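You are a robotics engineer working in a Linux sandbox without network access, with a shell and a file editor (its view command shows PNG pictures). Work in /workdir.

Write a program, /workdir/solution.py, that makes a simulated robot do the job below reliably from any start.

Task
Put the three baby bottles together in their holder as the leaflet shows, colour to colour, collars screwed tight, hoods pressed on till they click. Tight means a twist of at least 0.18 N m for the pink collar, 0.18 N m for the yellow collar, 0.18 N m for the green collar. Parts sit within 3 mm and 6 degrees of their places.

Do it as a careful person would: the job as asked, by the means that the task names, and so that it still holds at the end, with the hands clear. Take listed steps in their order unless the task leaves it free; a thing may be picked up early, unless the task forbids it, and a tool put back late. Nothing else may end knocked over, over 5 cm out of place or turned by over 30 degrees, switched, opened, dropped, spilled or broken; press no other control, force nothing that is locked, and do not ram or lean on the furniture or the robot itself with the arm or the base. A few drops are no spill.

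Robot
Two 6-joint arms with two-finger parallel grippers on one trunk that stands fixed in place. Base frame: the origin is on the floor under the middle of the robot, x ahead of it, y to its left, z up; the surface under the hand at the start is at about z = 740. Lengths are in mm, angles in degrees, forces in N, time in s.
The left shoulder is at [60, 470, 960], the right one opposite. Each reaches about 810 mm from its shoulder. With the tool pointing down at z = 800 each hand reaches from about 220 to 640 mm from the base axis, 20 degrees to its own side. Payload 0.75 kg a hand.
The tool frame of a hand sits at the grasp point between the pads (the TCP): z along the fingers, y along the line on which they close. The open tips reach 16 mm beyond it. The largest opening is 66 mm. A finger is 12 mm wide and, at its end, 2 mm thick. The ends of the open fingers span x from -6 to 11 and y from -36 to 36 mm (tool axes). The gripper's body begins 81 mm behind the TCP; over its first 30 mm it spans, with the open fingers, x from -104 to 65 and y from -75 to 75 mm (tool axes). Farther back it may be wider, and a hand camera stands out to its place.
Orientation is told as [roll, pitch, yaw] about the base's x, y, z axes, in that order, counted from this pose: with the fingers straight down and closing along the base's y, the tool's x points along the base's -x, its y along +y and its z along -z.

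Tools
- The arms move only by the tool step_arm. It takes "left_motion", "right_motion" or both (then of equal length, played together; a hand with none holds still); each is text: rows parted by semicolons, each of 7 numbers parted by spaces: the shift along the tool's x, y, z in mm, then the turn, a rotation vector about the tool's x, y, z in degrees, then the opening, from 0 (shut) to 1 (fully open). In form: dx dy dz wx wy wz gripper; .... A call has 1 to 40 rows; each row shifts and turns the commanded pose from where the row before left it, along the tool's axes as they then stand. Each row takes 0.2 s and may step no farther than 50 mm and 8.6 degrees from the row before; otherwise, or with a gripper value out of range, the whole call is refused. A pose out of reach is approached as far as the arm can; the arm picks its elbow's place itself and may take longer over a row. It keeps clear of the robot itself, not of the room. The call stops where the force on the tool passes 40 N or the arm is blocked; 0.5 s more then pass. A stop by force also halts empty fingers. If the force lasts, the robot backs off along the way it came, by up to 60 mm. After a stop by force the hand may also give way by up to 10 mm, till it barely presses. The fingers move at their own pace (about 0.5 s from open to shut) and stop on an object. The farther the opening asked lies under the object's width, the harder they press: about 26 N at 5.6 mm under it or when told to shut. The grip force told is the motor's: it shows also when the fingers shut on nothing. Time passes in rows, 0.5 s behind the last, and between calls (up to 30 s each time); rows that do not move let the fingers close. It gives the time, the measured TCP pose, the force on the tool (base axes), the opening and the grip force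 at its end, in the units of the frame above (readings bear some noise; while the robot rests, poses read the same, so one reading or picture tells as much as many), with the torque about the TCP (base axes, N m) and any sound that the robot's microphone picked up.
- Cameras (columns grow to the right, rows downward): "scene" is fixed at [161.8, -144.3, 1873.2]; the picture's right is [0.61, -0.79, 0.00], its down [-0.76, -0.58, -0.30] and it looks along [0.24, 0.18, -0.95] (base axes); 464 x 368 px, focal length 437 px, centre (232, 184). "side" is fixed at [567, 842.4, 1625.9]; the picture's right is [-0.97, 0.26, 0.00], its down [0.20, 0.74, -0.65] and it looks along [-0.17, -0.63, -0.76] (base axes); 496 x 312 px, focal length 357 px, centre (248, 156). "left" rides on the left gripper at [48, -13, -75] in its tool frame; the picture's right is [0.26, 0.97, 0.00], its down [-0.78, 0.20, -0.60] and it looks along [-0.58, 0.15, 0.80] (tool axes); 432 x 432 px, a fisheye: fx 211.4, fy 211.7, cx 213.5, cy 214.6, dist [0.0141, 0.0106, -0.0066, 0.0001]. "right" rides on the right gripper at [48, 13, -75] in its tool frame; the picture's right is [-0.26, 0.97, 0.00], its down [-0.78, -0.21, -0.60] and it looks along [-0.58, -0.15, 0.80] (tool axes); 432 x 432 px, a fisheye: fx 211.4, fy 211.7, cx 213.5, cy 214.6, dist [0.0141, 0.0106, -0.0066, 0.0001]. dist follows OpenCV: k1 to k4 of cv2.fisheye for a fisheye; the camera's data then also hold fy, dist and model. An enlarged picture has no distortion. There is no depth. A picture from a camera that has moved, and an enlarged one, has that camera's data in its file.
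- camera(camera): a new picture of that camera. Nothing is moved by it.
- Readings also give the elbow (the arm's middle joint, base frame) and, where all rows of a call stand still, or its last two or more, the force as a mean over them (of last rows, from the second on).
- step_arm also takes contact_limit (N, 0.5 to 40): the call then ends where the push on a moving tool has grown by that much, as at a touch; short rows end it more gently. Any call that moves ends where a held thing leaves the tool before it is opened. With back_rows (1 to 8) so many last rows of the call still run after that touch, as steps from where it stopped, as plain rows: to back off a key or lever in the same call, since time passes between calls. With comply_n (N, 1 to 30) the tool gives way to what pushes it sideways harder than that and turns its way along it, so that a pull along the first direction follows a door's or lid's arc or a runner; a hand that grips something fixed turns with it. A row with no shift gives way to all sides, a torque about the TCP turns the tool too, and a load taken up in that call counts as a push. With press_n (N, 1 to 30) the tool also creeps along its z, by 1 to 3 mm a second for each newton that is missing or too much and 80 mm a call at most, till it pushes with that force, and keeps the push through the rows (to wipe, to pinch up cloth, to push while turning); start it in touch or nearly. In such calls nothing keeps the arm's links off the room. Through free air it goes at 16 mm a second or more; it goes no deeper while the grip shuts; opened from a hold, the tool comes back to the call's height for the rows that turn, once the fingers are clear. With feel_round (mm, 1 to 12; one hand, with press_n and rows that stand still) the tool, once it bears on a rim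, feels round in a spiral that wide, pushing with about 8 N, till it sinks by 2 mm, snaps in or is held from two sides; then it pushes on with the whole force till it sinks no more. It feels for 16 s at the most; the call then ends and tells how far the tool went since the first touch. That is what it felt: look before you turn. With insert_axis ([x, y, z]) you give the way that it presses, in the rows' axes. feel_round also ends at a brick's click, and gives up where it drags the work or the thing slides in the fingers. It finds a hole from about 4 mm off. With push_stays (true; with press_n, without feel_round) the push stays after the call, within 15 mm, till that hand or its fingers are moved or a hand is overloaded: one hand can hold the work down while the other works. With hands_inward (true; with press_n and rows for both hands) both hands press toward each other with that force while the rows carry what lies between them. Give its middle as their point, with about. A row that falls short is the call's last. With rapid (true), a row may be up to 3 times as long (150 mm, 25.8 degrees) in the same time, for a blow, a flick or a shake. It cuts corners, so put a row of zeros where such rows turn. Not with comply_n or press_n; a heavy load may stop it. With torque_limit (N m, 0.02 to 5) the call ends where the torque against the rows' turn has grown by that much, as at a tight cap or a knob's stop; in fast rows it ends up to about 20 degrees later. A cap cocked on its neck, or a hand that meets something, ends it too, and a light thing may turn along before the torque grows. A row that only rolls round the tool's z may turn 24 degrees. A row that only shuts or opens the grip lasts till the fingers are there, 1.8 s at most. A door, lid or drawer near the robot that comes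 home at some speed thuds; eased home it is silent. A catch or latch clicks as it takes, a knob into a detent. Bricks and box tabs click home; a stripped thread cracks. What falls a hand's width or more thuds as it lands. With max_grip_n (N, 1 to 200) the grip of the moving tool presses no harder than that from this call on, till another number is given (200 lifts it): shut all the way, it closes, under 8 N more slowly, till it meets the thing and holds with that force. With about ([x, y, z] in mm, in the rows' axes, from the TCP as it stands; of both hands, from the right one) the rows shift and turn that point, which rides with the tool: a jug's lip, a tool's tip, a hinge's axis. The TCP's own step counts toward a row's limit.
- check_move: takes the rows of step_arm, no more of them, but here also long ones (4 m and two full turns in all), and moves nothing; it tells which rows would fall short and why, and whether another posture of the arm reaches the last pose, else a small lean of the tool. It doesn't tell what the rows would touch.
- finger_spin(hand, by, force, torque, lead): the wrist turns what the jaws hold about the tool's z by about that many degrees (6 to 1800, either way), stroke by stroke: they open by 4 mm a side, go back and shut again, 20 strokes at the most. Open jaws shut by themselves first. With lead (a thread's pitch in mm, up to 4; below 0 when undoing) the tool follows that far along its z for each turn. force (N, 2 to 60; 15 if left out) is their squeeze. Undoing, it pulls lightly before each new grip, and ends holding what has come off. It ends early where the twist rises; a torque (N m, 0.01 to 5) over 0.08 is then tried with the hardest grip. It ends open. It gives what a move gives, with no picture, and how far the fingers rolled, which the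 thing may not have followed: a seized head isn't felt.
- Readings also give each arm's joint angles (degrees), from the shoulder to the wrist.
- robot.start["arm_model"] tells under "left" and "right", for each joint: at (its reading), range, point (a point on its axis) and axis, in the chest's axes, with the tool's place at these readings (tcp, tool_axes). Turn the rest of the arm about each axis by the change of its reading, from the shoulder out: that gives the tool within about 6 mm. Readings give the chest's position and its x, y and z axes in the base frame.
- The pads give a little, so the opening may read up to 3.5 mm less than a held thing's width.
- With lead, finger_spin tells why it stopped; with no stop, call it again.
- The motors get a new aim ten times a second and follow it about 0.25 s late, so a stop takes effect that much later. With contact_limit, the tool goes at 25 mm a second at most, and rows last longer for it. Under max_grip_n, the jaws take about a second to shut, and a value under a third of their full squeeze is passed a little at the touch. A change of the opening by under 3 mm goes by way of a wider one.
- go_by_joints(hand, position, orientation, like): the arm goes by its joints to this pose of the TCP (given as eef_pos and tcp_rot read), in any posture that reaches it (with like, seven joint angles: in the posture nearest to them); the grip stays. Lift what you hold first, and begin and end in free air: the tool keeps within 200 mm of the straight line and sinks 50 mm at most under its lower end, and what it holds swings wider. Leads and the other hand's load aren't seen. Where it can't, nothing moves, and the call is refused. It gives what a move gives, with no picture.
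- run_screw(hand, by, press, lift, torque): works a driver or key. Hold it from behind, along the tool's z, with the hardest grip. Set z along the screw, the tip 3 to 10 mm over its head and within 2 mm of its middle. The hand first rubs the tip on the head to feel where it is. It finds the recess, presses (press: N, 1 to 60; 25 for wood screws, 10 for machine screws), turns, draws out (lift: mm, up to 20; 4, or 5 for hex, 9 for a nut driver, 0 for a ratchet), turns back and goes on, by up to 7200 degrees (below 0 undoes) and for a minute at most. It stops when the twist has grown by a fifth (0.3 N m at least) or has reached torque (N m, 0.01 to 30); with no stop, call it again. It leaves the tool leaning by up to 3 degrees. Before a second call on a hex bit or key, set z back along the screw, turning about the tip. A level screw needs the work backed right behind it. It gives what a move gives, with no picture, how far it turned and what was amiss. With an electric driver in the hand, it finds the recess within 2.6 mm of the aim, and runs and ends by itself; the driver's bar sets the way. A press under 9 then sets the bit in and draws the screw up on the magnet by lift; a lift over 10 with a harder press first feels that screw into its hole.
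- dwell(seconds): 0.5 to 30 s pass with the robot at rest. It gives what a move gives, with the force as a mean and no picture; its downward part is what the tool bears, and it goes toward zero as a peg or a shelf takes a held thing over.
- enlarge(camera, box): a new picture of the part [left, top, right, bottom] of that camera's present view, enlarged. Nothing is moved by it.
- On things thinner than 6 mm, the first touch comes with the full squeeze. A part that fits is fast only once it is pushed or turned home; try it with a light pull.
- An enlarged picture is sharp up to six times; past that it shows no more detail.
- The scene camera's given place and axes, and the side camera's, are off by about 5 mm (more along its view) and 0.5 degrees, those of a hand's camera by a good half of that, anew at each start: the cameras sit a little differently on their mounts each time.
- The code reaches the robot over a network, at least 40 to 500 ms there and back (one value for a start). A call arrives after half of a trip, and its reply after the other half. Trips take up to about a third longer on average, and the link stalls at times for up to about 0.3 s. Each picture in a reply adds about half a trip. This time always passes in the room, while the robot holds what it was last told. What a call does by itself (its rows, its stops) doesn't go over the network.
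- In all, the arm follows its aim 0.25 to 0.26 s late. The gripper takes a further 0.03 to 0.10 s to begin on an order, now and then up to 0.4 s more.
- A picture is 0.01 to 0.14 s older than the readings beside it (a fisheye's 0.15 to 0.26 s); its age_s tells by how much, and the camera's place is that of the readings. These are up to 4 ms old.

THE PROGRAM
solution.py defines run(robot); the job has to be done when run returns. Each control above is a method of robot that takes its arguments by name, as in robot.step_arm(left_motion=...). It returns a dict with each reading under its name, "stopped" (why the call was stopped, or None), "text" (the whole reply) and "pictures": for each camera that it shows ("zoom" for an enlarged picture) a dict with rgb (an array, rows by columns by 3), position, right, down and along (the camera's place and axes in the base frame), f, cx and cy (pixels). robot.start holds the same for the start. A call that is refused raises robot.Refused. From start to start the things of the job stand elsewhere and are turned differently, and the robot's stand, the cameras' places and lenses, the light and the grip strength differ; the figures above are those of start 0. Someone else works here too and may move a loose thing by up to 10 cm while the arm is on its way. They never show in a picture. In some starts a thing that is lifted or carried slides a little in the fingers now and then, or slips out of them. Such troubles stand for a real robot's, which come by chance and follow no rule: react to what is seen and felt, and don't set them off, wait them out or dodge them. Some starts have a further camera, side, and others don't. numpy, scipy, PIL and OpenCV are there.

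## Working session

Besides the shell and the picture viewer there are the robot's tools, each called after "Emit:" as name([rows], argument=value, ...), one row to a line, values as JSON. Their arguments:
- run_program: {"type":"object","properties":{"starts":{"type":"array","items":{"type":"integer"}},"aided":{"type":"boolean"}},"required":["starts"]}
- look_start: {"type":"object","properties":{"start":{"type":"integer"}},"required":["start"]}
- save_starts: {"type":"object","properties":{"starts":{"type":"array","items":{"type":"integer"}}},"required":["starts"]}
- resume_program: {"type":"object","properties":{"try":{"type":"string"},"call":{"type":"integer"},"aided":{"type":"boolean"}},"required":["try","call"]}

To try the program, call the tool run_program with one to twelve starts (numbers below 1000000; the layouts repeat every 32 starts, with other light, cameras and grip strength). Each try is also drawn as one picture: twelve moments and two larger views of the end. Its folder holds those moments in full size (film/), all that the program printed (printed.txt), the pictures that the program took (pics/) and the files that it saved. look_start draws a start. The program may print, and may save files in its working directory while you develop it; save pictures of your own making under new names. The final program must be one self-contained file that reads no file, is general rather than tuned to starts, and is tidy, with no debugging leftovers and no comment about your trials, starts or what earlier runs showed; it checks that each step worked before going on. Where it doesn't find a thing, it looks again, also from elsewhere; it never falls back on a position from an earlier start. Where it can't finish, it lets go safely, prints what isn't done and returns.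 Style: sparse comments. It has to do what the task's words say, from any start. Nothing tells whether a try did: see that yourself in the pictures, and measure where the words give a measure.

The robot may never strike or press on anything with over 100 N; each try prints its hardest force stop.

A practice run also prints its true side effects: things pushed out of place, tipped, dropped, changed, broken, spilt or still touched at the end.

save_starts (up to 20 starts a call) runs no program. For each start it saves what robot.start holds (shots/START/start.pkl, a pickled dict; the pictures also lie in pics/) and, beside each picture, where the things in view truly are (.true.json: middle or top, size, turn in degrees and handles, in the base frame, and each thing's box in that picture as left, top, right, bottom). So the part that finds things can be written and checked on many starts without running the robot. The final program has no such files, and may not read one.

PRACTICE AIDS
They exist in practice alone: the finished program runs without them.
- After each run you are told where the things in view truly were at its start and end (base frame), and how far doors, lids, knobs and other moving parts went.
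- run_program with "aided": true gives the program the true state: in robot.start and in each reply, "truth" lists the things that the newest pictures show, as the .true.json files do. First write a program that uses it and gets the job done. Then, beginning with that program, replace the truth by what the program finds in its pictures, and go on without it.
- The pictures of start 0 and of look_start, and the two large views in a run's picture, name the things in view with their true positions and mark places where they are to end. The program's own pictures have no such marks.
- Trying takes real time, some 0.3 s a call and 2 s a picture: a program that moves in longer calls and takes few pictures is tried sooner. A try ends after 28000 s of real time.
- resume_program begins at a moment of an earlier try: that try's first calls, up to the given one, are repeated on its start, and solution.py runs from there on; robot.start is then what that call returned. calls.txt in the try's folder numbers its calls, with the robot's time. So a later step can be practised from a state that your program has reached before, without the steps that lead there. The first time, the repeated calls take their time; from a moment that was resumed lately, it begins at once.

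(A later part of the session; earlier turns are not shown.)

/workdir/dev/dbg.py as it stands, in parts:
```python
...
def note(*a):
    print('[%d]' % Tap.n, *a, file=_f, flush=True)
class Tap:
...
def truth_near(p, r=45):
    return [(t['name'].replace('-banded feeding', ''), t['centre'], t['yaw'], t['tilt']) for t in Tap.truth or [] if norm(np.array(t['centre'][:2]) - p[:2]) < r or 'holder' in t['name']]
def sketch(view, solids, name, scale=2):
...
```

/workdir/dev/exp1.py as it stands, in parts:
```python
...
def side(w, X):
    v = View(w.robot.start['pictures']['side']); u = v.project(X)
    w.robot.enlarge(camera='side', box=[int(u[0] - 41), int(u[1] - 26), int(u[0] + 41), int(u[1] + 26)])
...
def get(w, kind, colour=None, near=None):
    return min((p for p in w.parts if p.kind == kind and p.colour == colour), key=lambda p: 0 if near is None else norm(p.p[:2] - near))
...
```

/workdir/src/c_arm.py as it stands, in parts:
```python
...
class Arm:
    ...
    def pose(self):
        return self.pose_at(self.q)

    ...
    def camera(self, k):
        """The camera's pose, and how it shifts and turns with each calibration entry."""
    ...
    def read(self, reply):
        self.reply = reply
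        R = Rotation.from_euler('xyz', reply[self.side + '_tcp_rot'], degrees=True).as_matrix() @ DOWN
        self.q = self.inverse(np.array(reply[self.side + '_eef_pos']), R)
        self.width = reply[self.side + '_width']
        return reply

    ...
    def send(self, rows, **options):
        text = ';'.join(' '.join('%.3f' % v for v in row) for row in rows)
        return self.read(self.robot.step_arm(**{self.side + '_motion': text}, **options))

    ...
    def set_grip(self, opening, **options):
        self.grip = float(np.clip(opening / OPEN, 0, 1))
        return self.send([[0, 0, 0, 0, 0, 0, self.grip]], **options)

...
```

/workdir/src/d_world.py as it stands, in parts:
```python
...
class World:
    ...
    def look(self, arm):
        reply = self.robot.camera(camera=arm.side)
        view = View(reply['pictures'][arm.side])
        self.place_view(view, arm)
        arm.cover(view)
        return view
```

```bash
cd /workdir && cat src/d_world.py dev/dbg.py dev/build.sh dev/mont.py
```

```text
# ---------------------------------------------------------------- what stands where

class Part(Solid):
    """A solid whose place is part of the estimate."""

    def __init__(self, estimate, solid):
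        self.estimate, self.index = estimate, estimate.add(0, [1, 1, 1])
        super().__init__(solid.kind, solid.colour, solid.p, solid.R)
        self.state = 'loose'

    @property
    def p(self):
        return self.estimate.x[self.index]

    @p.setter
    def p(self, value):
        self.estimate.x[self.index] = value

    def put(self, solid, sigma):
        self.R = solid.R
        self.estimate.reset(self.index, solid.p, sigma)

    def __str__(self):
        return ' '.join(filter(None, (self.colour, self.kind)))


class FixedCamera:
    def __init__(self, picture, estimate):
        view = View(picture)
        self.p, self.R = view.p, view.R
        self.index = estimate.add(0, [6, 6, 9, 0.5, 0.5, 0.5])

    def camera(self, k):
        return self.p + k[:3], turn(k[3:]) @ self.R, np.eye(6)


class World:
    def __init__(self, robot):
        self.robot, self.estimate = robot, Filter()
        self.arms = [Arm(robot, side, self.estimate) for side in ('left', 'right')]
        self.scene = FixedCamera(robot.start['pictures']['scene'], self.estimate)
        self.parts = []

    def standing(self):
        return [part for part in self.parts if part.state in ('loose', 'fitted')]

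    def place_view(self, view, source):
        view.p, view.R, _ = source.camera(self.estimate.x[source.index])

    def find_fingers(self, arm, view):
        """Calibrate the camera's place on the gripper by the fingertips in its picture."""
        estimate, index = self.estimate, arm.index[14:20]
        before, information = estimate.x.copy(), np.linalg.inv(estimate.P)
        for reach in (14, 10, 7, 5, 3, 2, 2):
            self.place_view(view, arm)
            p, R = arm.pose()
            rows = (finger_edges(arm.width).reshape(-1, 3) @ R.T).reshape(-1, 9) + np.r_[p, np.zeros(6)]
            X, uv, n = view.contour(rows)
            offset, strength, slope = view.edges(X, uv, n, 'black', reach)
            J = np.zeros((len(X), len(before)))
            J[:, index] = -np.c_[slope @ R, np.radians(np.cross(X - view.p, slope)) @ R]
            x, H, misfit = robust_step(J, offset, strength * 0.5, information, information @ (before - estimate.x), reach)
            estimate.x += x
        support = np.mean(strength * (np.abs(misfit) < 1.2))
        note('fingers', arm.side, round(support, 2), np.round(estimate.x[index], 2))  #DBG
        if support > 0.55:
            estimate.P = np.linalg.inv(H)
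        else:
            estimate.x[:] = before
        return support > 0.55

    def rough_turn(self, view, parts):
        """The turn of the camera that best lays the coloured parts over their colours."""
        spots = {'ring': (31, 37), 'collar': (19, 24), 'hood': (15, 35), 'vent': (13, 62)}
        best = np.zeros(3)
        around = np.array([heading(a) for a in range(0, 360, 45)])
        marks = [(part.tint, part.p + (around * spots[part.kind][0] + UP * spots[part.kind][1]) @ part.R.T)
                 for part in parts if part.kind in spots]
        maps = {tint: cv2.GaussianBlur(likeness(view.rgb, tint), (0, 0), 2) for tint, _ in marks}
        for step, count in ((1.5, 6), (0.5, 3)):
            turns = best + step * np.array(list(itertools.product(range(-count, count + 1), repeat=3)))
            back, score = turn(-turns), -0.01 * norm(turns) ** 2
            for tint, X in marks:
                uv = view.project(np.einsum('kij,nj->kni', back, X - view.p) + view.p).astype(np.float32)
                score = score + cv2.remap(maps[tint], uv[..., 0].copy(), uv[..., 1].copy(), cv2.INTER_LINEAR).sum(1)
            best = turns[np.argmax(score)]
        return best

    def adjust(self, view, source, parts, others, reaches, first_turn):
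        """Fit the estimate to the parts' edges in one picture; gives the information and each part's support."""
        estimate, size = self.estimate, len(self.estimate.x)
        before = estimate.x.copy()
        information = np.zeros((size + 6 + len(parts),) * 2)
        information[:size, :size] = np.linalg.inv(estimate.P)
        extra = np.arange(size, len(information))
        play = CAMERA_PLAY if isinstance(source, Arm) else CAMERA_PLAY / 4
        information[extra, extra] = 1 / np.r_[play, np.full(len(parts), 0.3)] ** 2
        wobble = np.r_[np.zeros(3), first_turn]
        for reach in reaches:
            eye, R, ways = source.camera(estimate.x[source.index])
            view.p, view.R = eye + wobble[:3], turn(wobble[3:]) @ R
            blocks, owners = [], []
            for i, part in enumerate(parts):
                X, uv, n = view.outline(part, others)
                if len(X) >= 12:
                    offset, strength, slope = view.edges(X, uv, n, part.tint, reach)
                    J = np.zeros((len(X), len(information)))
                    J[:, size:size + 6] = -np.c_[slope, np.radians(np.cross(X - view.p, slope))]
                    J[:, source.index] = J[:, size:size + 6] @ ways
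                    J[:, part.index], J[:, size + 6 + i] = slope, 1
                    blocks.append(np.c_[J, offset, strength, strength * point_weight(len(X))])
                    owners += [i] * len(X)
            if not blocks:
                return None, {}
            rows, owners = np.vstack(blocks), np.array(owners)
            pull = information @ np.r_[before - estimate.x, -wobble, np.zeros(len(parts))]
            x, H, misfit = robust_step(rows[:, :-3], rows[:, -3], rows[:, -1], information, pull, reach)
            estimate.x += x[:size]
            wobble += x[size:size + 6]
        eye, R, _ = source.camera(estimate.x[source.index])
        view.p, view.R = eye + wobble[:3], turn(wobble[3:]) @ R
        on_edge = rows[:, -2] * (np.abs(misfit) < 1.2)
        return H, {parts[i]: (on_edge[owners == i].mean(), np.sum(owners == i)) for i in set(owners)}

    def observe(self, view, source, hiding=()):
        """Update the estimate from one picture; gives the support of each part that should be in it."""
        estimate = self.estimate
        self.place_view(view, source)
        others = self.standing() + list(hiding)
        parts = [part for part in self.standing() if view.pixel_size(part.middle) < 3.6]
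        ways = source.camera(estimate.x[source.index])[2][3:]
        doubt = np.sqrt(np.trace(ways @ estimate.P[np.ix_(source.index, source.index)] @ ways.T))
        first_turn = self.rough_turn(view, parts) if doubt > 1.2 else np.zeros(3)
        reaches = (9, 7, 5, 3, 2, 2) if doubt > 0.4 else (6, 4, 2, 2)
        before, supports = estimate.x.copy(), {}
        for _ in range(3):
            H, support = self.adjust(view, source, parts, others, reaches, first_turn)
            supports.update(support)
            parts = [part for part in support if support[part][0] > 0.4]
            if len(parts) == len(support) and len(parts) >= (4 if doubt > 1.2 else 1):
                estimate.P = np.linalg.inv(H)[:len(before), :len(before)]
                break
            estimate.x[:] = before
        else:
            self.place_view(view, source)
        note('seen', round(doubt, 2), ' '.join('%s%s:%.2f/%d' % ((k.colour or ' ')[0], k.kind[0], *v) for k, v in supports.items()))  #DBG
        return supports

    def look(self, arm):
        reply = self.robot.camera(camera=arm.side)
        view = View(reply['pictures'][arm.side])
        self.place_view(view, arm)
        arm.cover(view)
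        return view


import pickle, time
LOG = []
_f = open('trace.txt', 'w')
np.set_printoptions(precision=1, suppress=True, linewidth=200)
def note(*a):
    print('[%d]' % Tap.n, *a, file=_f, flush=True)
class Tap:
    n = 0
    truth = None
    def __init__(self, robot):
        self._r = robot; self.start = robot.start; self.Refused = robot.Refused
        Tap.truth = robot.start.get('truth')
        self._log = open('log.pkl', 'wb'); pickle.dump(('start', {}, robot.start), self._log)
    def __getattr__(self, name):
        def call(**k):
            r = getattr(self._r, name)(**k); Tap.n += 1
            if r.get('truth'): Tap.truth = r['truth']
            pickle.dump((name, k, r), self._log); self._log.flush()
            odd = [l for l in r['text'].split('\n') if not l.startswith(('t:', 'left_', 'right_', 'chest', 'left joints', 'right joints', 'taken')) and 'it has an f' not in l]
            if odd: note('  >>', name, ' | '.join(odd))
            return r
        return call
def true_solids(truth=None):
    out = []
    for t in truth or Tap.truth:
        n = t['name']; c = np.array(t['centre'], float); col = n.replace('-', ' ').split()[0]
        if 'holder' in n:
            out += [Solid('ring', col, c - [0, 0, 19] + heading(t['yaw']) * k * RING_PITCH) for col, k in (('pink', -1), ('yellow', 0), ('green', 1))]
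            continue
        kind = [k for k in SHAPES if k in n][0]
        s = Solid(kind, col if col in COLOURS else None, c - UP * SHAPES[kind].height / 2); s.tilt = t['tilt']; s.yaw = t['yaw']; out.append(s)
    for s in out:
        if abs(s.p[2] - TABLE) < 0.8: s.p[2] = TABLE
    return out
def truth_near(p, r=45):
    return [(t['name'].replace('-banded feeding', ''), t['centre'], t['yaw'], t['tilt']) for t in Tap.truth or [] if norm(np.array(t['centre'][:2]) - p[:2]) < r or 'holder' in t['name']]
def sketch(view, solids, name, scale=2):
    im = cv2.resize((view.rgb[..., ::-1] ** 0.8 * 255).astype(np.uint8), None, fx=scale, fy=scale, interpolation=cv2.INTER_CUBIC)
    b = cv2.resize(view.blind, None, fx=scale, fy=scale, interpolation=cv2.INTER_NEAREST)
    im[cv2.morphologyEx(b, cv2.MORPH_GRADIENT, np.ones((2, 2))) > 0] = (90, 0, 90)
    for s in solids:
        for u in view.outline(s, solids)[1]:
            cv2.circle(im, tuple(np.round((u + 0.5) * scale - 0.5).astype(int)), 1, (255, 255, 0) if s.kind != 'vent' else (0, 0, 255), -1)
    cv2.imwrite('v%04d_%s.jpg' % (Tap.n, name.replace(' ', '_')), im)
#!/bin/bash
# build.sh [experiment file]
cd /workdir
cat src/*.py dev/dbg.py ${1:-dev/main_dbg.py} > solution.py; python3 -m py_compile solution.py
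import sys,cv2,numpy as np,os
def mont(files,out='/tmp/m.png',cols=4,h=432):
    ims=[]
    for f in files:
        im=cv2.imread(f); s=h/max(im.shape[:2]); im=cv2.resize(im,None,fx=s,fy=s,interpolation=cv2.INTER_CUBIC if s>1 else cv2.INTER_AREA)
        c=np.zeros((h,h,3),np.uint8); c[:im.shape[0],:im.shape[1]]=im[:h,:h]
        cv2.putText(c,os.path.basename(f)[:-4],(3,14),0,0.5,(0,255,255),1); ims.append(c)
    cols=min(cols,len(ims))
    while len(ims)%cols: ims.append(np.zeros((h,h,3),np.uint8))
    cv2.imwrite(out,np.vstack([np.hstack(ims[i:i+cols]) for i in range(0,len(ims),cols)]))
if __name__=='__main__':
    mont(sys.argv[3:],cols=int(sys.argv[1]),h=int(sys.argv[2]))
```

```bash
cd /workdir && cat dev/exp1.py; ls runs/009_start3 runs/009_start3/pics | head -120
```

```text
GRIP = {'bottle': (97, 7, 40), 'vent': (59, 3.5, 39), 'teat': (9, 4.5, 27), 'collar': (9, 6.5, 54), 'hood': (18, 9, 53)}
def swing(arm, p, R):
    q = arm.joints_for(p, R); n = int(max(np.abs(q - arm.q) / [3.5, 4, 4, 6, 6, 7])) + 2
    s = np.arange(1, n + 1) / n
    return arm.follow([arm.q + (q - arm.q) * x for x in s], rest=1)
def tool(arm, p, tilt=0, yaw=0):
    return rot_z(bearing(p - arm.shoulder)) @ rot_y(-tilt) @ rot_z(yaw) @ DOWN
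def calibrate(w, arm):
    for i, (p, tilt, yaw) in enumerate((([400, 200, 950], 0, 0), ([400, 300, 950], 0, -70), ([450, 350, 950], 0, 70), ([350, 150, 930], -10, 40))):
        p = np.array(p, float) * [1, arm.sign, 1]
        swing(arm, p, tool(arm, p, tilt, yaw)); v = w.look(arm)
        if i < 2: w.find_fingers(arm, v)
        w.observe(v, arm); sketch(v, w.standing(), 'cal')
    note(np.round(w.estimate.x[arm.index], 2))
def inhand(w, arm, v):
    p, R = arm.pose(); part, hp, hR = arm.held
    s, sup, n = fit([v], Solid(part.kind, part.colour, p + R @ hp, R @ hR), [], 2.5, 2.5, pivot=GRIP[part.kind][0])
    note('inhand', round(sup, 2), n, 'moved', R.T @ (s.p - p) - hp, 'tilt', turn_of(align(hR[:, 2], R.T @ s.axis)), 'mid', s.middle, truth_near(s.p, 25))
    arm.held = part, R.T @ (s.p - p), R.T @ s.R
    return s
def pick(w, arm, part, tilt=0, yaw=0):
    h, d, wd = GRIP[part.kind]; R = tool(arm, part.p, tilt, yaw)
    def at(): return part.p + UP * h - R @ [TIP_X if part.kind != 'collar' else 0.8, 0, TIP_Z - d]
    up = part.shape.height - h + d
    p, R0 = arm.pose(); arm.follow(arm.line(np.r_[p[:2], max(p[2], 940)], R0))
    swing(arm, np.r_[at()[:2], 940], R)
    arm.follow(arm.line(at() + UP * (up + 25), R), rest=1)
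    v = w.look(arm); sup = w.observe(v, arm); sketch(v, w.standing(), 'pre')
    note('pick', part, part.p, truth_near(part.p, 110))
    if sup.get(part, (0,))[0] < 0.4:
        part.p = min(true_solids(), key=lambda s: norm(s.p - part.p) + 1000 * (s.kind != part.kind)).p
        return pick(w, arm, part, tilt, yaw)
    arm.follow(arm.line(at(), R, 8)); arm.settle(at(), R)
    p, R = arm.pose()
    r = arm.set_grip(0); note('grip', r[arm.side + '_width'], r[arm.side + '_finger_force'], 'moved', arm.pose()[0] - p)
    p, R = arm.pose(); part.state = 'held'
    hp = R.T @ (part.p - p); hp[1] -= (hp + h * R.T @ part.axis)[1]
    arm.held = part, hp, R.T @ part.R
    arm.follow(arm.line(p + UP * 20, R, 8), rest=1)
    v = w.look(arm); s = inhand(w, arm, v); sketch(v, w.standing() + [s], 'held')
    arm.follow(arm.line(np.r_[p[:2], 965], R))
def put(w, arm, base, dz, above, yaw=0, limit=8):
    part = arm.held[0]
    def at(lift):
        _, hp, hR = arm.held
        R = align(R0 @ hR[:, 2], UP) @ R0
        return base.p + UP * (dz + lift) - R @ hp, R
    R0 = tool(arm, base.p, 0, yaw)
    p, R = at(above + 10); swing(arm, np.r_[p[:2], max(p[2], 960)], R)
    arm.follow(arm.line(p, R), rest=1)
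    v = w.look(arm); s = inhand(w, arm, v); w.observe(v, arm, [s]); sketch(v, w.standing() + [s], 'over')
    arm.follow(arm.line(*at(above), 5)); arm.settle(*at(above), 0.6)
    v = w.look(arm); s = inhand(w, arm, v); sketch(v, w.standing() + [s], 'near')
    note('base', base.p, 'F', arm.reply[arm.side + '_contact_force'])
    st = arm.follow(arm.line(*at(-12), 3), contact_limit=limit)
    note('down', st, arm.pose()[0] - at(0)[0], 'F', arm.reply[arm.side + '_contact_force'])
    v = w.look(arm); s = inhand(w, arm, v); sketch(v, w.standing() + [s], 'down')
    return s
def release(w, arm, s, opening=66):
    part = arm.held[0]; arm.held = None
    p0 = arm.pose()[0]; arm.set_grip(opening); p, R = arm.pose(); note('opened, moved', p - p0)
    arm.follow(arm.line(p + UP * 50, R, 10), rest=1)
    part.put(s.at(s.p, np.eye(3)), [2, 2, 2]); part.state = 'fitted'
    v = w.look(arm); w.observe(v, arm); sketch(v, w.standing(), 'after'); note('released', part, part.p, truth_near(part.p))
    side(w, part.p + UP * 20)
def side(w, X):
    v = View(w.robot.start['pictures']['side']); u = v.project(X)
    w.robot.enlarge(camera='side', box=[int(u[0] - 41), int(u[1] - 26), int(u[0] + 41), int(u[1] + 26)])
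def setup(robot):
    robot = Tap(robot); w = World(robot)
    for s in true_solids():
        part = Part(w.estimate, s); part.put(s, [4, 4, 0.3]); w.parts.append(part)
    return w
def get(w, kind, colour=None, near=None):
    return min((p for p in w.parts if p.kind == kind and p.colour == colour), key=lambda p: 0 if near is None else norm(p.p[:2] - near))
def run(robot):
    w = setup(robot); L, Rr = w.arms
    p = np.array([250, -550, 1000.]); swing(Rr, p, tool(Rr, p))
    calibrate(w, L)
    note([(str(a), a.p - b.p) for a, b in zip(w.parts, true_solids(robot.start['truth']))])
    ring, bottle = get(w, 'ring', 'yellow'), get(w, 'bottle', 'yellow')
    pick(w, L, bottle); s = put(w, L, ring, 12, 30); release(w, L, s)
    pick(w, L, get(w, 'vent', None, [408, 425])); s = put(w, L, bottle, 50, 58); release(w, L, s)
    pick(w, L, get(w, 'teat', None, [299, 206])); s = put(w, L, bottle, 113, 10); release(w, L, s)
    pick(w, L, get(w, 'collar', 'yellow')); s = put(w, L, bottle, 94, 62); side(w, s.p)
    note('calls', Tap.n)
runs/009_start3:
calls.txt
film
film.png
log.pkl
pics
printed.txt
solution.py
trace.txt
v0003_cal.jpg
v0005_cal.jpg
v0007_cal.jpg
v0009_cal.jpg
v0013_pre.jpg
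v0022_held.jpg
v0026_over.jpg
v0033_near.jpg
v0035_down.jpg
v0038_after.jpg
v0043_pre.jpg
v0049_held.jpg
v0053_over.jpg
v0055_near.jpg
v0057_down.jpg
v0060_after.jpg
v0065_pre.jpg
v0074_held.jpg
v0078_over.jpg
v0082_near.jpg
v0084_down.jpg
v0087_after.jpg
v0092_pre.jpg
v0101_held.jpg
v0105_over.jpg
v0109_near.jpg
v0111_down.jpg

runs/009_start3/pics:
000_left.json
000_left.png
000_right.json
000_right.png
000_scene.json
000_scene.png
000_side.json
000_side.png
004_left.json
004_left.png
007_left.json
007_left.png
010_left.json
010_left.png
012_left.json
012_left.png
017_left.json
017_left.png
027_left.json
027_left.png
033_left.json
033_left.png
041_left.json
041_left.png
043_left.json
043_left.png
047_left.json
047_left.png
048_zoom.json
048_zoom.png
053_left.json
053_left.png
060_left.json
060_left.png
065_left.json
065_left.png
067_left.json
067_left.png
070_left.json
070_left.png
073_left.json
073_left.png
074_zoom.json
074_zoom.png
079_left.json
079_left.png
090_left.json
090_left.png
095_left.json
095_left.png
099_left.json
099_left.png
102_left.json
102_left.png
105_left.json
105_left.png
106_zoom.json
106_zoom.png
111_left.json
111_left.png
121_left.json
121_left.png
126_left.json
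126_left.png
131_left.json
131_left.png
133_left.json
133_left.png
134_zoom.json
134_zoom.png
```

```bash
cd /workdir/runs/009_start3 && python3 ../../dev/mont.py 3 520 pics/048_zoom.png pics/074_zoom.png pics/106_zoom.png pics/134_zoom.png v0109_near.jpg v0111_down.jpg; tail -25 trace.txt | cut -c1-300; tail -5 calls.txt | cut -c1-200
```

```text
[81] settled 2 [0.3 0.2 0.3] [0.  0.1 0.3]
[82] inhand 0.79 107 moved [-0.1 -0.   0.3] tilt [ 0.1 -0.1  0. ] mid [521.6 299.8 894. ] [('bottle holder', [520.0, 300.0, 759.0], -90.0, 0), ('yellow bottle', [520.0, 300.0, 804.0], -122.0, 0), ('teat', [521.0, 299.0, 895.0], 91.0, 1), ('vent tube', [521.0, 300.0, 834.0], 139.0, 0)]
[82] base [521.3 299.6 751.9] F [-8.0, 3.6, -0.4]
[83]   >> step_arm stopped in row 7 (left hand): the force on the tool changed by as much as was asked; the commanded pose now lies on the row's line, as far along as the tool got
[83] stopped: stopped in row 7 (left hand): the force on the tool changed by as much as was asked; the commanded pose now lies on the row's line, as far along as the tool got [-5.5, 2.2, 0.2]
[83] down stopped in row 7 (left hand): the force on the tool changed by as much as was asked; the commanded pose now lies on the row's line, as far along as the tool got [-0.9 -0.8 -1.6] F [-5.5, 2.2, 0.2]
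[84] inhand 0.75 108 moved [ 0.1 -0.   0.2] tilt [ 0.2  2.2 -0. ] mid [521.  298.6 882.3] [('bottle holder', [520.0, 300.0, 759.0], -90.0, 0), ('yellow bottle', [520.0, 300.0, 804.0], -123.0, 0), ('teat', [520.0, 298.0, 884.0], 90.0, 1), ('vent tube', [519.0, 299.0, 834.0], 139.0, 0)]
[85] opened, moved [-0.4  0.3  0.1]
[87] seen 0.2 pr:0.87/101 yr:0.94/67 gr:0.80/93 yb:0.78/109  v:0.89/60  t:0.57/144 gb:0.95/12  v:0.02/17  t:0.89/46 ph:0.98/62 yh:0.71/12 gc:0.69/70 gh:1.00/44
[87] released teat [521.5 298.5 863.1] [('bottle holder', [520.0, 300.0, 759.0], -90.0, 0), ('yellow bottle', [521.0, 300.0, 804.0], -123.0, 0), ('teat', [521.0, 299.0, 883.0], 91.0, 0), ('vent tube', [520.0, 299.0, 834.0], 139.0, 0)]
[92] seen 0.2 yr:0.91/92 gr:0.73/111 yb:0.46/65 gb:0.90/34 ph:0.94/34 yc:0.65/254 gc:0.75/74 gh:0.97/34
[92] pick yellow collar [350.  302.3 740.2] [('bottle holder', [520.0, 300.0, 759.0], -90.0, 0), ('yellow collar', [350.0, 303.0, 752.0], -15.0, 0), ('green collar', [381.0, 215.0, 752.0], 51.0, 0)]
[98] settled 5 [ 1.4 -0.9 -0.2] [-0.3 -0.2 -0.1]
[99] grip 51.2 32.2 moved [-0.7  0.8 -0.2]
[101] inhand 0.59 247 moved [ 0.3  0.3 -0.3] tilt [ 0.1  0.3 -0. ] mid [350.2 302.8 772.8] [('bottle holder', [520.0, 300.0, 759.0], -90.0, 0), ('yellow collar', [350.0, 303.0, 773.0], -15.0, 1)]
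[105] inhand 0.7 251 moved [-0.3  0.1  1.2] tilt [-0.  -0.3  0. ] mid [521.8 300.  930.9] [('bottle holder', [520.0, 300.0, 759.0], -90.0, 0), ('yellow bottle', [521.0, 300.0, 804.0], -123.0, 0), ('teat', [521.0, 299.0, 883.0], 91.0, 0), ('vent tube', [520.0, 299.0, 834.0], 139.0, 0), ('yellow colla
[105] seen 0.19 pr:0.85/104 yr:0.92/70 gr:0.78/103 yb:0.83/101  v:0.87/60  t:0.87/23 gb:0.98/12  t:0.88/38 ph:0.98/63 gc:0.70/59
[108] settled 2 [0.1 0.1 0.3] [-0.2 -0.   0.2]
[109] inhand 0.73 248 moved [-0.   0.1  0.1] tilt [-0.2  0.1  0. ] mid [521.3 299.8 920.9] [('bottle holder', [520.0, 300.0, 759.0], -90.0, 0), ('yellow bottle', [521.0, 300.0, 804.0], -123.0, 0), ('teat', [521.0, 299.0, 883.0], 91.0, 0), ('vent tube', [520.0, 299.0, 834.0], 139.0, 0), ('yellow coll
[109] base [521.1 299.6 752.3] F [10.7, -4.6, 0.5]
[110]   >> step_arm stopped in row 18 (left hand): the force on the tool changed by as much as was asked; the commanded pose now lies on the row's line, as far along as the tool got
[110] stopped: stopped in row 18 (left hand): the force on the tool changed by as much as was asked; the commanded pose now lies on the row's line, as far along as the tool got [-5.3, 1.8, -0.6]
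[110] down stopped in row 18 (left hand): the force on the tool changed by as much as was asked; the commanded pose now lies on the row's line, as far along as the tool got [-1.3  0.  18.4] F [-5.3, 1.8, -0.6]
[111] inhand 0.65 247 moved [ 0.3 -0.2 -1.3] tilt [ 0.2  0.  -0. ] mid [519.5 299.6 878.4] [('bottle holder', [520.0, 300.0, 759.0], -90.0, 0), ('yellow bottle', [521.0, 300.0, 804.0], -123.0, 0), ('teat', [520.0, 299.0, 883.0], 90.0, 0), ('vent tube', [520.0, 300.0, 834.0], 138.0, 0), ('yellow coll
[112] calls 112
108 143.6 s step_arm
109 143.7 s camera
110 148.4 s step_arm
111 148.5 s camera
112 148.7 s enlarge
```

View /tmp/m.png

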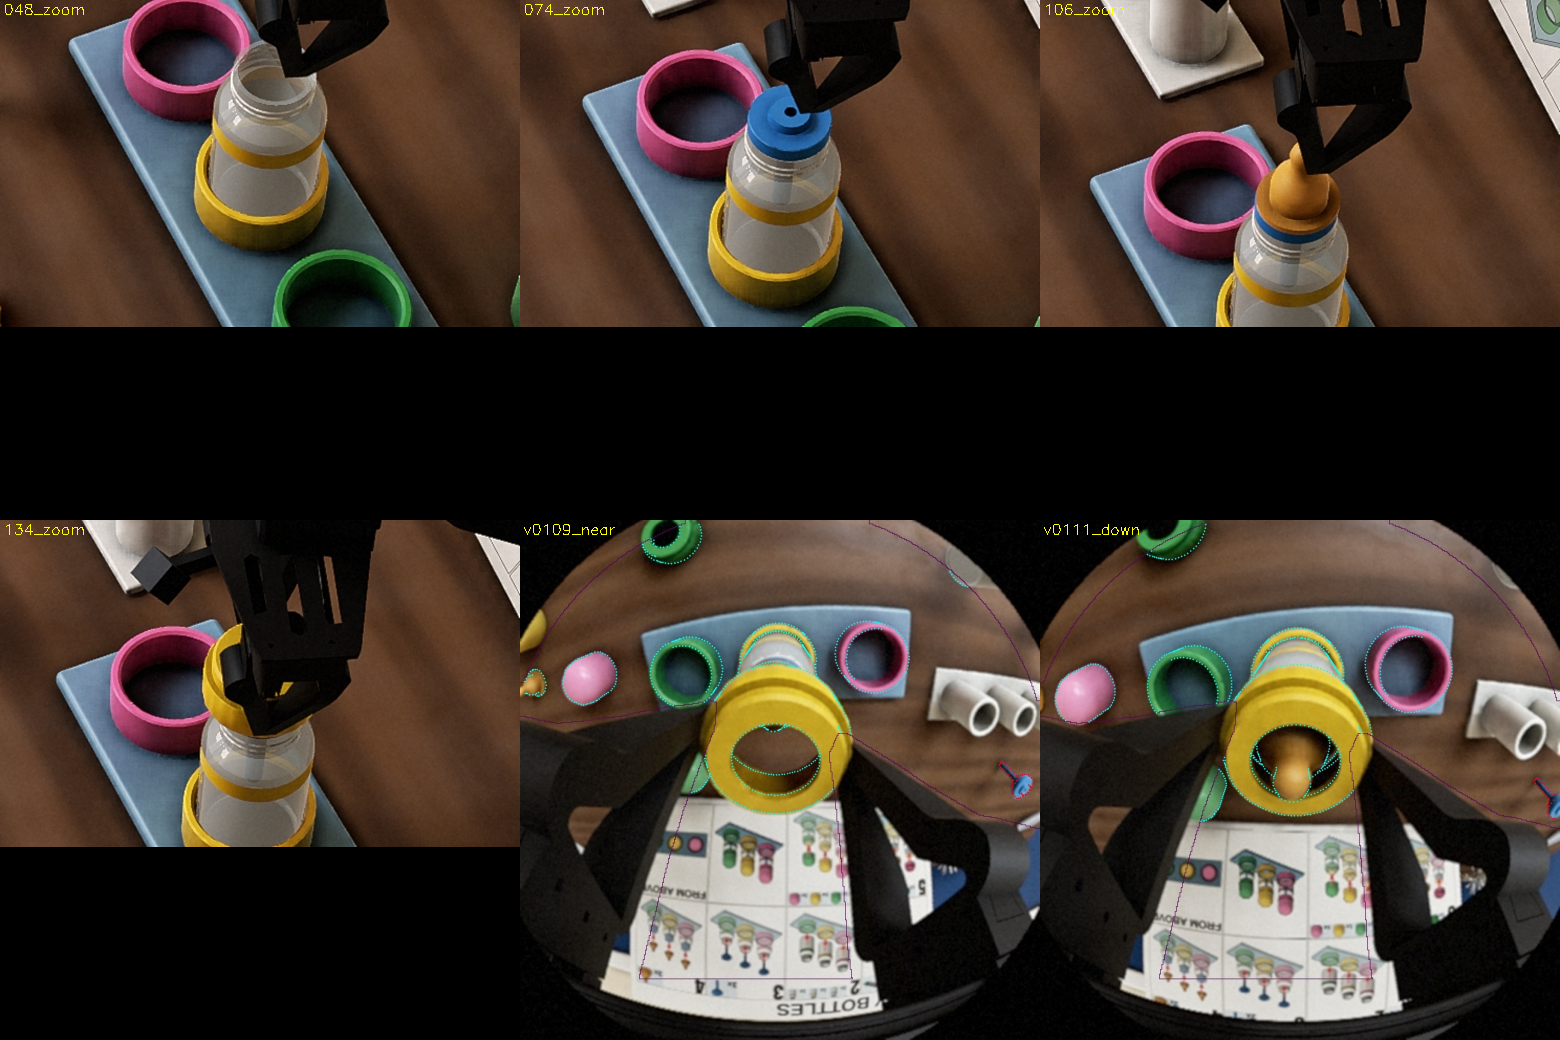

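```bash
cd /workdir && python3 - <<'E'
import re
s=open('dev/dbg.py').read()
s=s.replace('''    def __init__(self, robot):
        self._r = robot; self.start = robot.start; self.Refused = robot.Refused
        Tap.truth = robot.start.get('truth')
        self._log = open('log.pkl', 'wb'); pickle.dump(('start', {}, robot.start), self._log)
''','''    replay = None
    def __init__(self, robot):
        self._r = robot; self.start = robot.start; self.Refused = robot.Refused; self._old = []
        if Tap.replay:
            with open('/workdir/runs/%s/log.pkl' % Tap.replay[0], 'rb') as f:
                self._old = [pickle.load(f) for _ in range(Tap.replay[1] + 1)]
            self.start = self._old.pop(0)[2]
        Tap.truth = self.start.get('truth')
        self._log = open('log.pkl', 'wb'); pickle.dump(('start', {}, self.start), self._log)
''').replace('''            r = getattr(self._r, name)(**k); Tap.n += 1
''','''            if self._old:
                n0, k0, r = self._old.pop(0); assert n0 == name, (n0, name, Tap.n)
            else:
                r = getattr(self._r, name)(**k)
            Tap.n += 1
''')
s=s.replace("def sketch(view, solids, name, scale=2):\n","def sketch(view, solids, name, scale=2):\n    if Tap.replay and Tap.n <= Tap.replay[1]: return\n")
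open('dev/dbg.py','w').write(s)
E
cat > dev/exp2.py <<'E'
Tap.replay = ('009_start3', 112)
def state(L, what):
    r = L.reply; note(what, 'tcp', L.pose()[0], 'F', r['left_contact_force'], 'T', r['left_torque'], 'w', r['left_width'], r['left_finger_force'], 'q', L.q)
def peek(w, L):
    v = w.look(L); sketch(v, [], 'peek'); note(truth_near(np.array([520, 300.]))); side(w, np.array([520, 300, 860.]))
def more(w, L):
    robot = w.robot
    state(L, 'before')
    L.send([[0, 0, 0, 0, 0, 0, 0]] * 5, press_n=8, feel_round=4); state(L, 'felt'); peek(w, L)
    L.read(robot.finger_spin(hand='left', by=180, lead=3, torque=0.25)); state(L, 'spun'); peek(w, L)
    L.read(robot.finger_spin(hand='left', by=900, lead=3, torque=0.25)); state(L, 'spun'); peek(w, L)
E
sed -i "s/    note('calls', Tap.n)/    note('calls', Tap.n); more(w, L)/" dev/exp1.py
cat dev/exp1.py dev/exp2.py > /tmp/e.py; bash dev/build.sh /tmp/e.py
```

```text
(no output)
```

Emit:
resume_program(try="009_start3", call=112, aided=true)

```text
start 3: the program ran to its end; ended at 255 s after 9 calls; force stops 0; side effects: none; picture: runs/010_start3/film.png
truly, at the start (base frame, mm): bottle holder middle [520.0, 300.0, 759.0], turned -90.0 degrees; pink-banded feeding bottle middle [440.0, 640.0, 792.0], turned 46.0 degrees; vent tube middle [341.0, 634.0, 774.0], turned -70.0 degrees; teat middle [494.0, -146.0, 759.0], turned 48.0 degrees; yellow-banded feeding bottle middle [467.0, 762.0, 792.0], turned -67.0 degrees; vent tube middle [675.0, 649.0, 774.0], turned -110.0 degrees; teat middle [299.0, 206.0, 759.0], turned 64.0 degrees; green-banded feeding bottle middle [407.0, 508.0, 792.0], turned -76.0 degrees; vent tube middle [408.0, 425.0, 774.0], turned 153.0 degrees; teat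 middle [479.0, -29.0, 759.0], turned 120.0 degrees; pink collar middle [592.0, -60.0, 752.0], turned 99.0 degrees; pink hood middle [500.0, 89.0, 764.0], turned 1.0 degrees; yellow collar middle [350.0, 303.0, 752.0], turned -15.0 degrees; yellow hood middle [405.0, -1.0, 764.0], turned -13.0 degrees; green collar middle [381.0, 215.0, 752.0], turned 51.0 degrees; green hood middle [632.0, 183.0, 764.0], turned 73.0 degrees
truly, at the end (base frame, mm): bottle holder middle [520.0, 300.0, 759.0], turned -90.0 degrees; pink-banded feeding bottle middle [440.0, 640.0, 792.0], turned 46.0 degrees; vent tube middle [341.0, 634.0, 774.0], turned -70.0 degrees; teat middle [494.0, -146.0, 759.0], turned 48.0 degrees; yellow-banded feeding bottle middle [521.0, 299.0, 804.0], turned -128.0 degrees; vent tube middle [675.0, 649.0, 774.0], turned -110.0 degrees; teat middle [521.0, 299.0, 883.0], turned 81.0 degrees; green-banded feeding bottle middle [407.0, 508.0, 792.0], turned -76.0 degrees; vent tube middle [521.0, 299.0, 834.0], turned 134.0 degrees; teat middle [479.0, -29.0, 759.0], turned 120.0 degrees; pink collar middle [592.0, -60.0, 752.0], turned 99.0 degrees; pink hood middle [500.0, 89.0, 764.0], turned 1.0 degrees; yellow collar middle [521.0, 299.0, 861.0], turned 148.0 degrees; yellow hood middle [405.0, -1.0, 764.0], turned -13.0 degrees; green collar middle [381.0, 215.0, 752.0], turned 51.0 degrees; green hood middle [632.0, 183.0, 764.0], turned 73.0 degrees
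```

```bash
cd /workdir/runs/010_start3 && sed -n '/\[112\] calls/,$p' trace.txt | cut -c1-700; ls pics; python3 ../../dev/mont.py 3 520 pics/*zoom.png v*peek.jpg
```

```text
[112] calls 112
[112] before tcp [521.  298.8 883. ] F [-5.3, 1.8, -0.6] T [-0.05, -0.14, 0.0] w 51.0 32.9 q [-20.7  29.6  81.   -0.2  66.2  -0.7]
[113]   >> step_arm the left tool went since the first touch: [-1.5, -0.5, -0.6]
[113] felt tcp [521.7 297.7 866.7] F [-2.9, 3.2, 7.2] T [0.16, 0.04, -0.05] w 51.0 32.7 q [-20.8  30.5  82.9  -0.1  62.5  -0.4]
[114] [('bottle holder', [520.0, 300.0, 759.0], -90.0, 0), ('yellow bottle', [520.0, 299.0, 804.0], -122.0, 0), ('teat', [520.0, 298.0, 883.0], 87.0, 0), ('vent tube', [520.0, 298.0, 834.0], 140.0, 0), ('yellow collar', [519.0, 299.0, 863.0], -5.0, 0)]
[116]   >> finger_spin fingers rolled: 180.0 | strokes: 4
[116] spun tcp [519.7 297.7 865.7] F [6.0, -2.5, -0.2] T [0.12, 0.13, 0.01] w 65.5 0.0 q [-20.9  30.5  83.   -0.2  62.8 117.9]
[117] [('bottle holder', [520.0, 300.0, 759.0], -90.0, 0), ('yellow bottle', [521.0, 300.0, 804.0], -153.0, 0), ('teat', [522.0, 300.0, 883.0], 56.0, 0), ('vent tube', [521.0, 300.0, 834.0], 109.0, 0), ('yellow collar', [521.0, 300.0, 862.0], 176.0, 0)]
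[119]   >> finger_spin fingers rolled: 393.0 | strokes: 7
[119] spun tcp [521.3 299.  863.1] F [2.6, -0.8, 0.4] T [-0.1, -0.12, 0.05] w 66.0 0.1 q [-20.9  30.6  83.4   0.5  61.8 153.9]
[120] [('bottle holder', [520.0, 300.0, 759.0], -90.0, 0), ('yellow bottle', [521.0, 299.0, 804.0], -128.0, 0), ('teat', [521.0, 299.0, 883.0], 81.0, 0), ('vent tube', [521.0, 299.0, 834.0], 134.0, 0), ('yellow collar', [521.0, 299.0, 861.0], 148.0, 0)]
135_zoom.json
135_zoom.png
138_left.json
138_left.png
139_zoom.json
139_zoom.png
142_left.json
142_left.png
143_zoom.json
143_zoom.png
146_left.json
146_left.png
147_zoom.json
147_zoom.png
```

View /tmp/m.png

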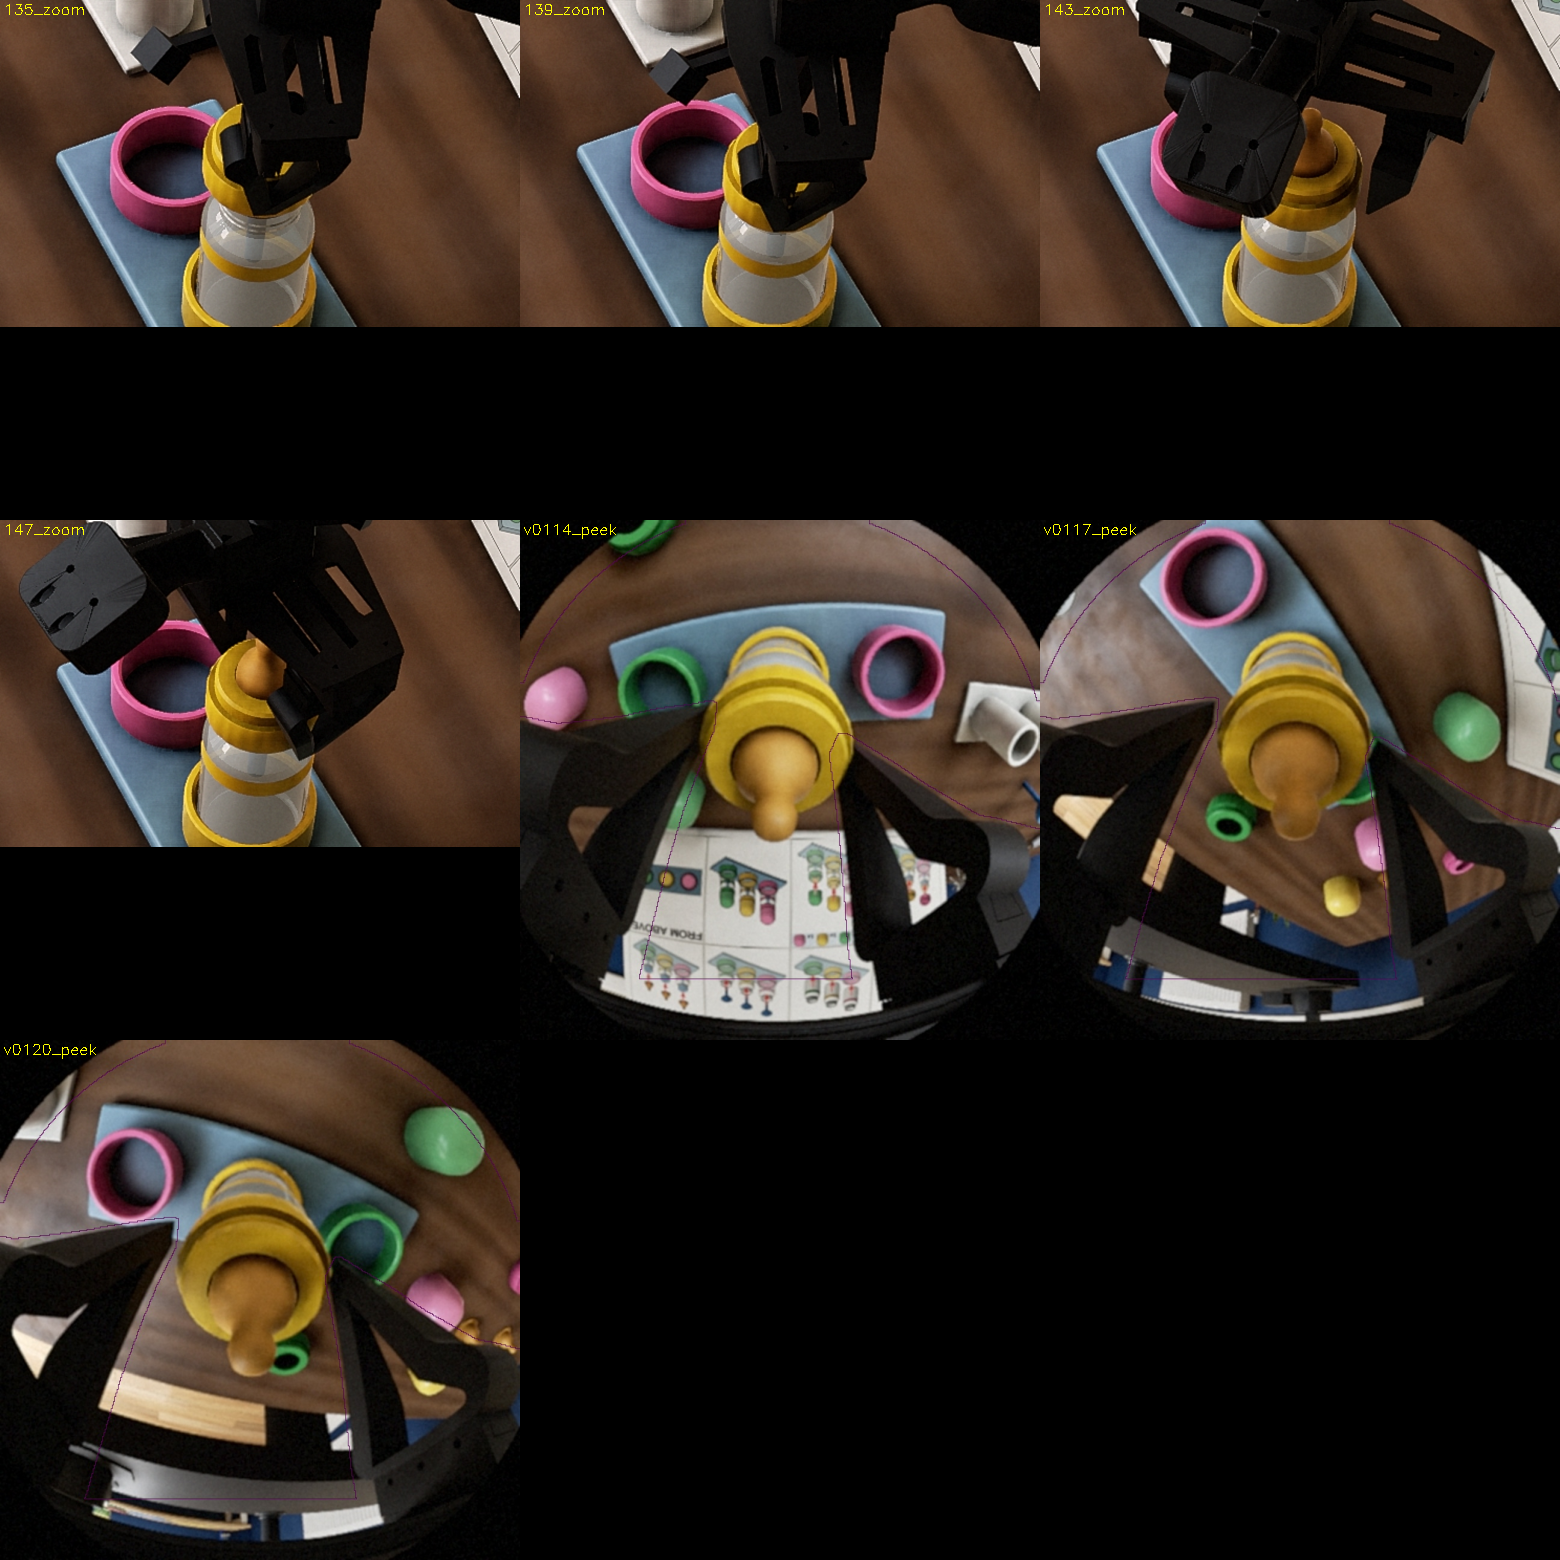

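```bash
cd /workdir/runs/010_start3 && python3 - <<'E'
import pickle
f=open('log.pkl','rb'); L=[]
try:
    while 1: L.append(pickle.load(f))
except EOFError: pass
for i in (113,116,119):
    n,k,r=L[i]; print(n,k); print(r['text']); print({k:v for k,v in r.items() if k not in('text','pictures','truth') and not k.startswith(('left','right'))}); print([t for t in r['truth'] if 'yellow c' in t['name'] or 'holder' in t['name']])
E
cat printed.txt | tail; cat calls.txt | tail
```

```text
step_arm {'left_motion': '0.000 0.000 0.000 0.000 0.000 0.000 0.000;0.000 0.000 0.000 0.000 0.000 0.000 0.000;0.000 0.000 0.000 0.000 0.000 0.000 0.000;0.000 0.000 0.000 0.000 0.000 0.000 0.000;0.000 0.000 0.000 0.000 0.000 0.000 0.000', 'press_n': 8, 'feel_round': 4}
t: 170.2
left_eef_pos: [521.2, 294.2, 869.5]
left_tcp_rot: [-0.1, -4.1, -20.4]
left_contact_force: [-2.9, 3.2, 7.2]
left_mean force: [-0.1, 0.48, 9.66]
left_torque: [0.16, 0.04, -0.05]
left_width: 51.0
left_finger_force: 32.7
left_joint angles: [20.9, 30.6, 0.0, 82.8, 0.0, 62.5, 0.4]
left_elbow: [251.1, 397.0, 1188.0]
right_eef_pos: [248.7, -548.6, 999.6]
right_tcp_rot: [-0.6, -0.4, -22.8]
right_contact_force: [-0.3, -0.1, -0.3]
right_mean force: [0.06, 0.02, 0.03]
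right_torque: [0.01, 0.0, -0.01]
right_width: 66.0
right_finger_force: 0.1
right_joint angles: [-22.0, -28.8, 0.0, 128.8, -0.6, 79.7, 0.8]
right_elbow: [-25.2, -435.0, 1252.0]
left joints allow a turn about the tool's z of: [170.0, -170.0]
the left tool went since the first touch: [-1.5, -0.5, -0.6]
chest position: [-0.0, 0.1, 960.0]
chest axes: [[1.0, 0.0, 0.0001], [0.0, 1.0, 0.0], [-0.0001, 0.0, 1.0]]
{'stopped': None, 't': 170.2, 'the left tool went since the first touch': [-1.5, -0.5, -0.6], 'chest position': [-0.0, 0.1, 960.0], 'chest axes': [[1.0, 0.0, 0.0001], [0.0, 1.0, 0.0], [-0.0001, 0.0, 1.0]]}
[{'name': 'bottle holder', 'centre': [520.0, 300.0, 759.0], 'size': [270.0, 96.0, 38.0], 'yaw': -90.0, 'tilt': 0, 'foot_top_z': [740.0, 778.0]}, {'name': 'yellow collar', 'centre': [519.0, 299.0, 863.0], 'size': [54.0, 54.0, 25.0], 'yaw': -5.0, 'tilt': 0, 'foot_top_z': [851.0, 876.0]}]
finger_spin {'hand': 'left', 'by': 180, 'lead': 3, 'torque': 0.25}
t: 194.5
left_eef_pos: [519.2, 294.2, 868.4]
left_tcp_rot: [3.3, 1.5, -138.6]
left_contact_force: [6.0, -2.5, -0.2]
left_mean force: [5.21, -2.26, 0.51]
left_torque: [0.12, 0.13, 0.01]
left_width: 65.5
left_finger_force: 0.0
left_joint angles: [20.9, 30.6, 0.0, 82.9, 0.1, 62.8, -117.8]
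left_elbow: [251.1, 397.0, 1188.0]
right_eef_pos: [248.7, -548.6, 999.6]
right_tcp_rot: [-0.6, -0.4, -22.8]
right_contact_force: [0.3, -0.4, 0.7]
right_mean force: [0.19, -0.07, -0.05]
right_torque: [-0.01, 0.0, 0.05]
right_width: 66.0
right_finger_force: 0.0
right_joint angles: [-22.0, -28.8, 0.0, 128.8, -0.6, 79.7, 0.8]
right_elbow: [-25.2, -435.0, 1252.0]
chest position: [0.1, 0.1, 960.0]
chest axes: [[1.0, 0.0, 0.0], [0.0, 1.0, 0.0], [0.0, 0.0, 1.0]]
fingers rolled: 180.0
strokes: 4
{'stopped': None, 't': 194.5, 'chest position': [0.1, 0.1, 960.0], 'chest axes': [[1.0, 0.0, 0.0], [0.0, 1.0, 0.0], [0.0, 0.0, 1.0]], 'fingers rolled': 180.0, 'strokes': 4}
[{'name': 'bottle holder', 'centre': [520.0, 300.0, 759.0], 'size': [270.0, 96.0, 38.0], 'yaw': -90.0, 'tilt': 0, 'foot_top_z': [740.0, 778.0]}, {'name': 'yellow collar', 'centre': [521.0, 300.0, 862.0], 'size': [54.0, 54.0, 25.0], 'yaw': 176.0, 'tilt': 0, 'foot_top_z': [849.0, 874.0]}]
finger_spin {'hand': 'left', 'by': 900, 'lead': 3, 'torque': 0.25}
t: 255.1
left_eef_pos: [520.8, 295.4, 865.9]
left_tcp_rot: [1.4, 3.9, -175.0]
left_contact_force: [2.6, -0.8, 0.4]
left_mean force: [3.1, -1.0, 0.57]
left_torque: [-0.1, -0.12, 0.05]
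left_width: 66.0
left_finger_force: 0.1
left_joint angles: [20.9, 30.7, 0.0, 83.4, -0.5, 61.8, -154.0]
left_elbow: [251.1, 397.0, 1188.0]
right_eef_pos: [248.7, -548.6, 999.6]
right_tcp_rot: [-0.6, -0.4, -22.7]
right_contact_force: [0.5, 0.9, 0.3]
right_mean force: [0.23, -0.13, -0.11]
right_torque: [-0.01, -0.01, 0.01]
right_width: 66.0
right_finger_force: 0.0
right_joint angles: [-22.0, -28.8, 0.0, 128.8, -0.6, 79.7, 0.8]
right_elbow: [-25.2, -435.0, 1252.0]
chest position: [0.1, 0.1, 960.0]
chest axes: [[1.0, 0.0, 0.0], [0.0, 1.0, 0.0], [0.0, 0.0, 1.0]]
fingers rolled: 393.0
strokes: 7
{'stopped': None, 't': 255.1, 'chest position': [0.1, 0.1, 960.0], 'chest axes': [[1.0, 0.0, 0.0], [0.0, 1.0, 0.0], [0.0, 0.0, 1.0]], 'fingers rolled': 393.0, 'strokes': 7}
[{'name': 'bottle holder', 'centre': [520.0, 300.0, 759.0], 'size': [270.0, 96.0, 38.0], 'yaw': -90.0, 'tilt': 0, 'foot_top_z': [740.0, 778.0]}, {'name': 'yellow collar', 'centre': [521.0, 299.0, 861.0], 'size': [54.0, 54.0, 25.0], 'yaw': 148.0, 'tilt': 0, 'foot_top_z': [849.0, 874.0]}]
112 148.7 s enlarge
113 170.2 s step_arm
114 170.3 s camera
115 170.4 s enlarge
116 194.5 s finger_spin
117 194.6 s camera
118 194.7 s enlarge
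119 255.1 s finger_spin
120 255.2 s camera
121 255.4 s enlarge
```

```bash
cd /workdir && cat >> dev/exp2.py <<'E'
    L.grip = 1.0
    L.send([[0, 0, 0, 0, 0, -23, 1]] * 12); state(L, 'back')
    L.set_grip(0); state(L, 'shut'); yaws(w)
    for press in (4, 8, 12, 16, 20, 25):
        L.send([[0, 0, 0, 0, 0, 0, 0]] * 5 + [[0, 0, 0, 0, 0, 3, 0]] * 10 + [[0, 0, 0, 0, 0, 0, 0]] * 3, press_n=press, torque_limit=0.35); state(L, 'press %d' % press); note(L.reply.get('left_mean force')); yaws(w)
    peek(w, L)
def yaws(w):
    w.robot.camera(camera='left'); t = truth_near(np.array([520, 300.])); note(t)
Tap.replay = ('010_start3', 121)
E
cat dev/exp1.py dev/exp2.py > /tmp/e.py; bash dev/build.sh /tmp/e.py
```

```text
(no output)
```

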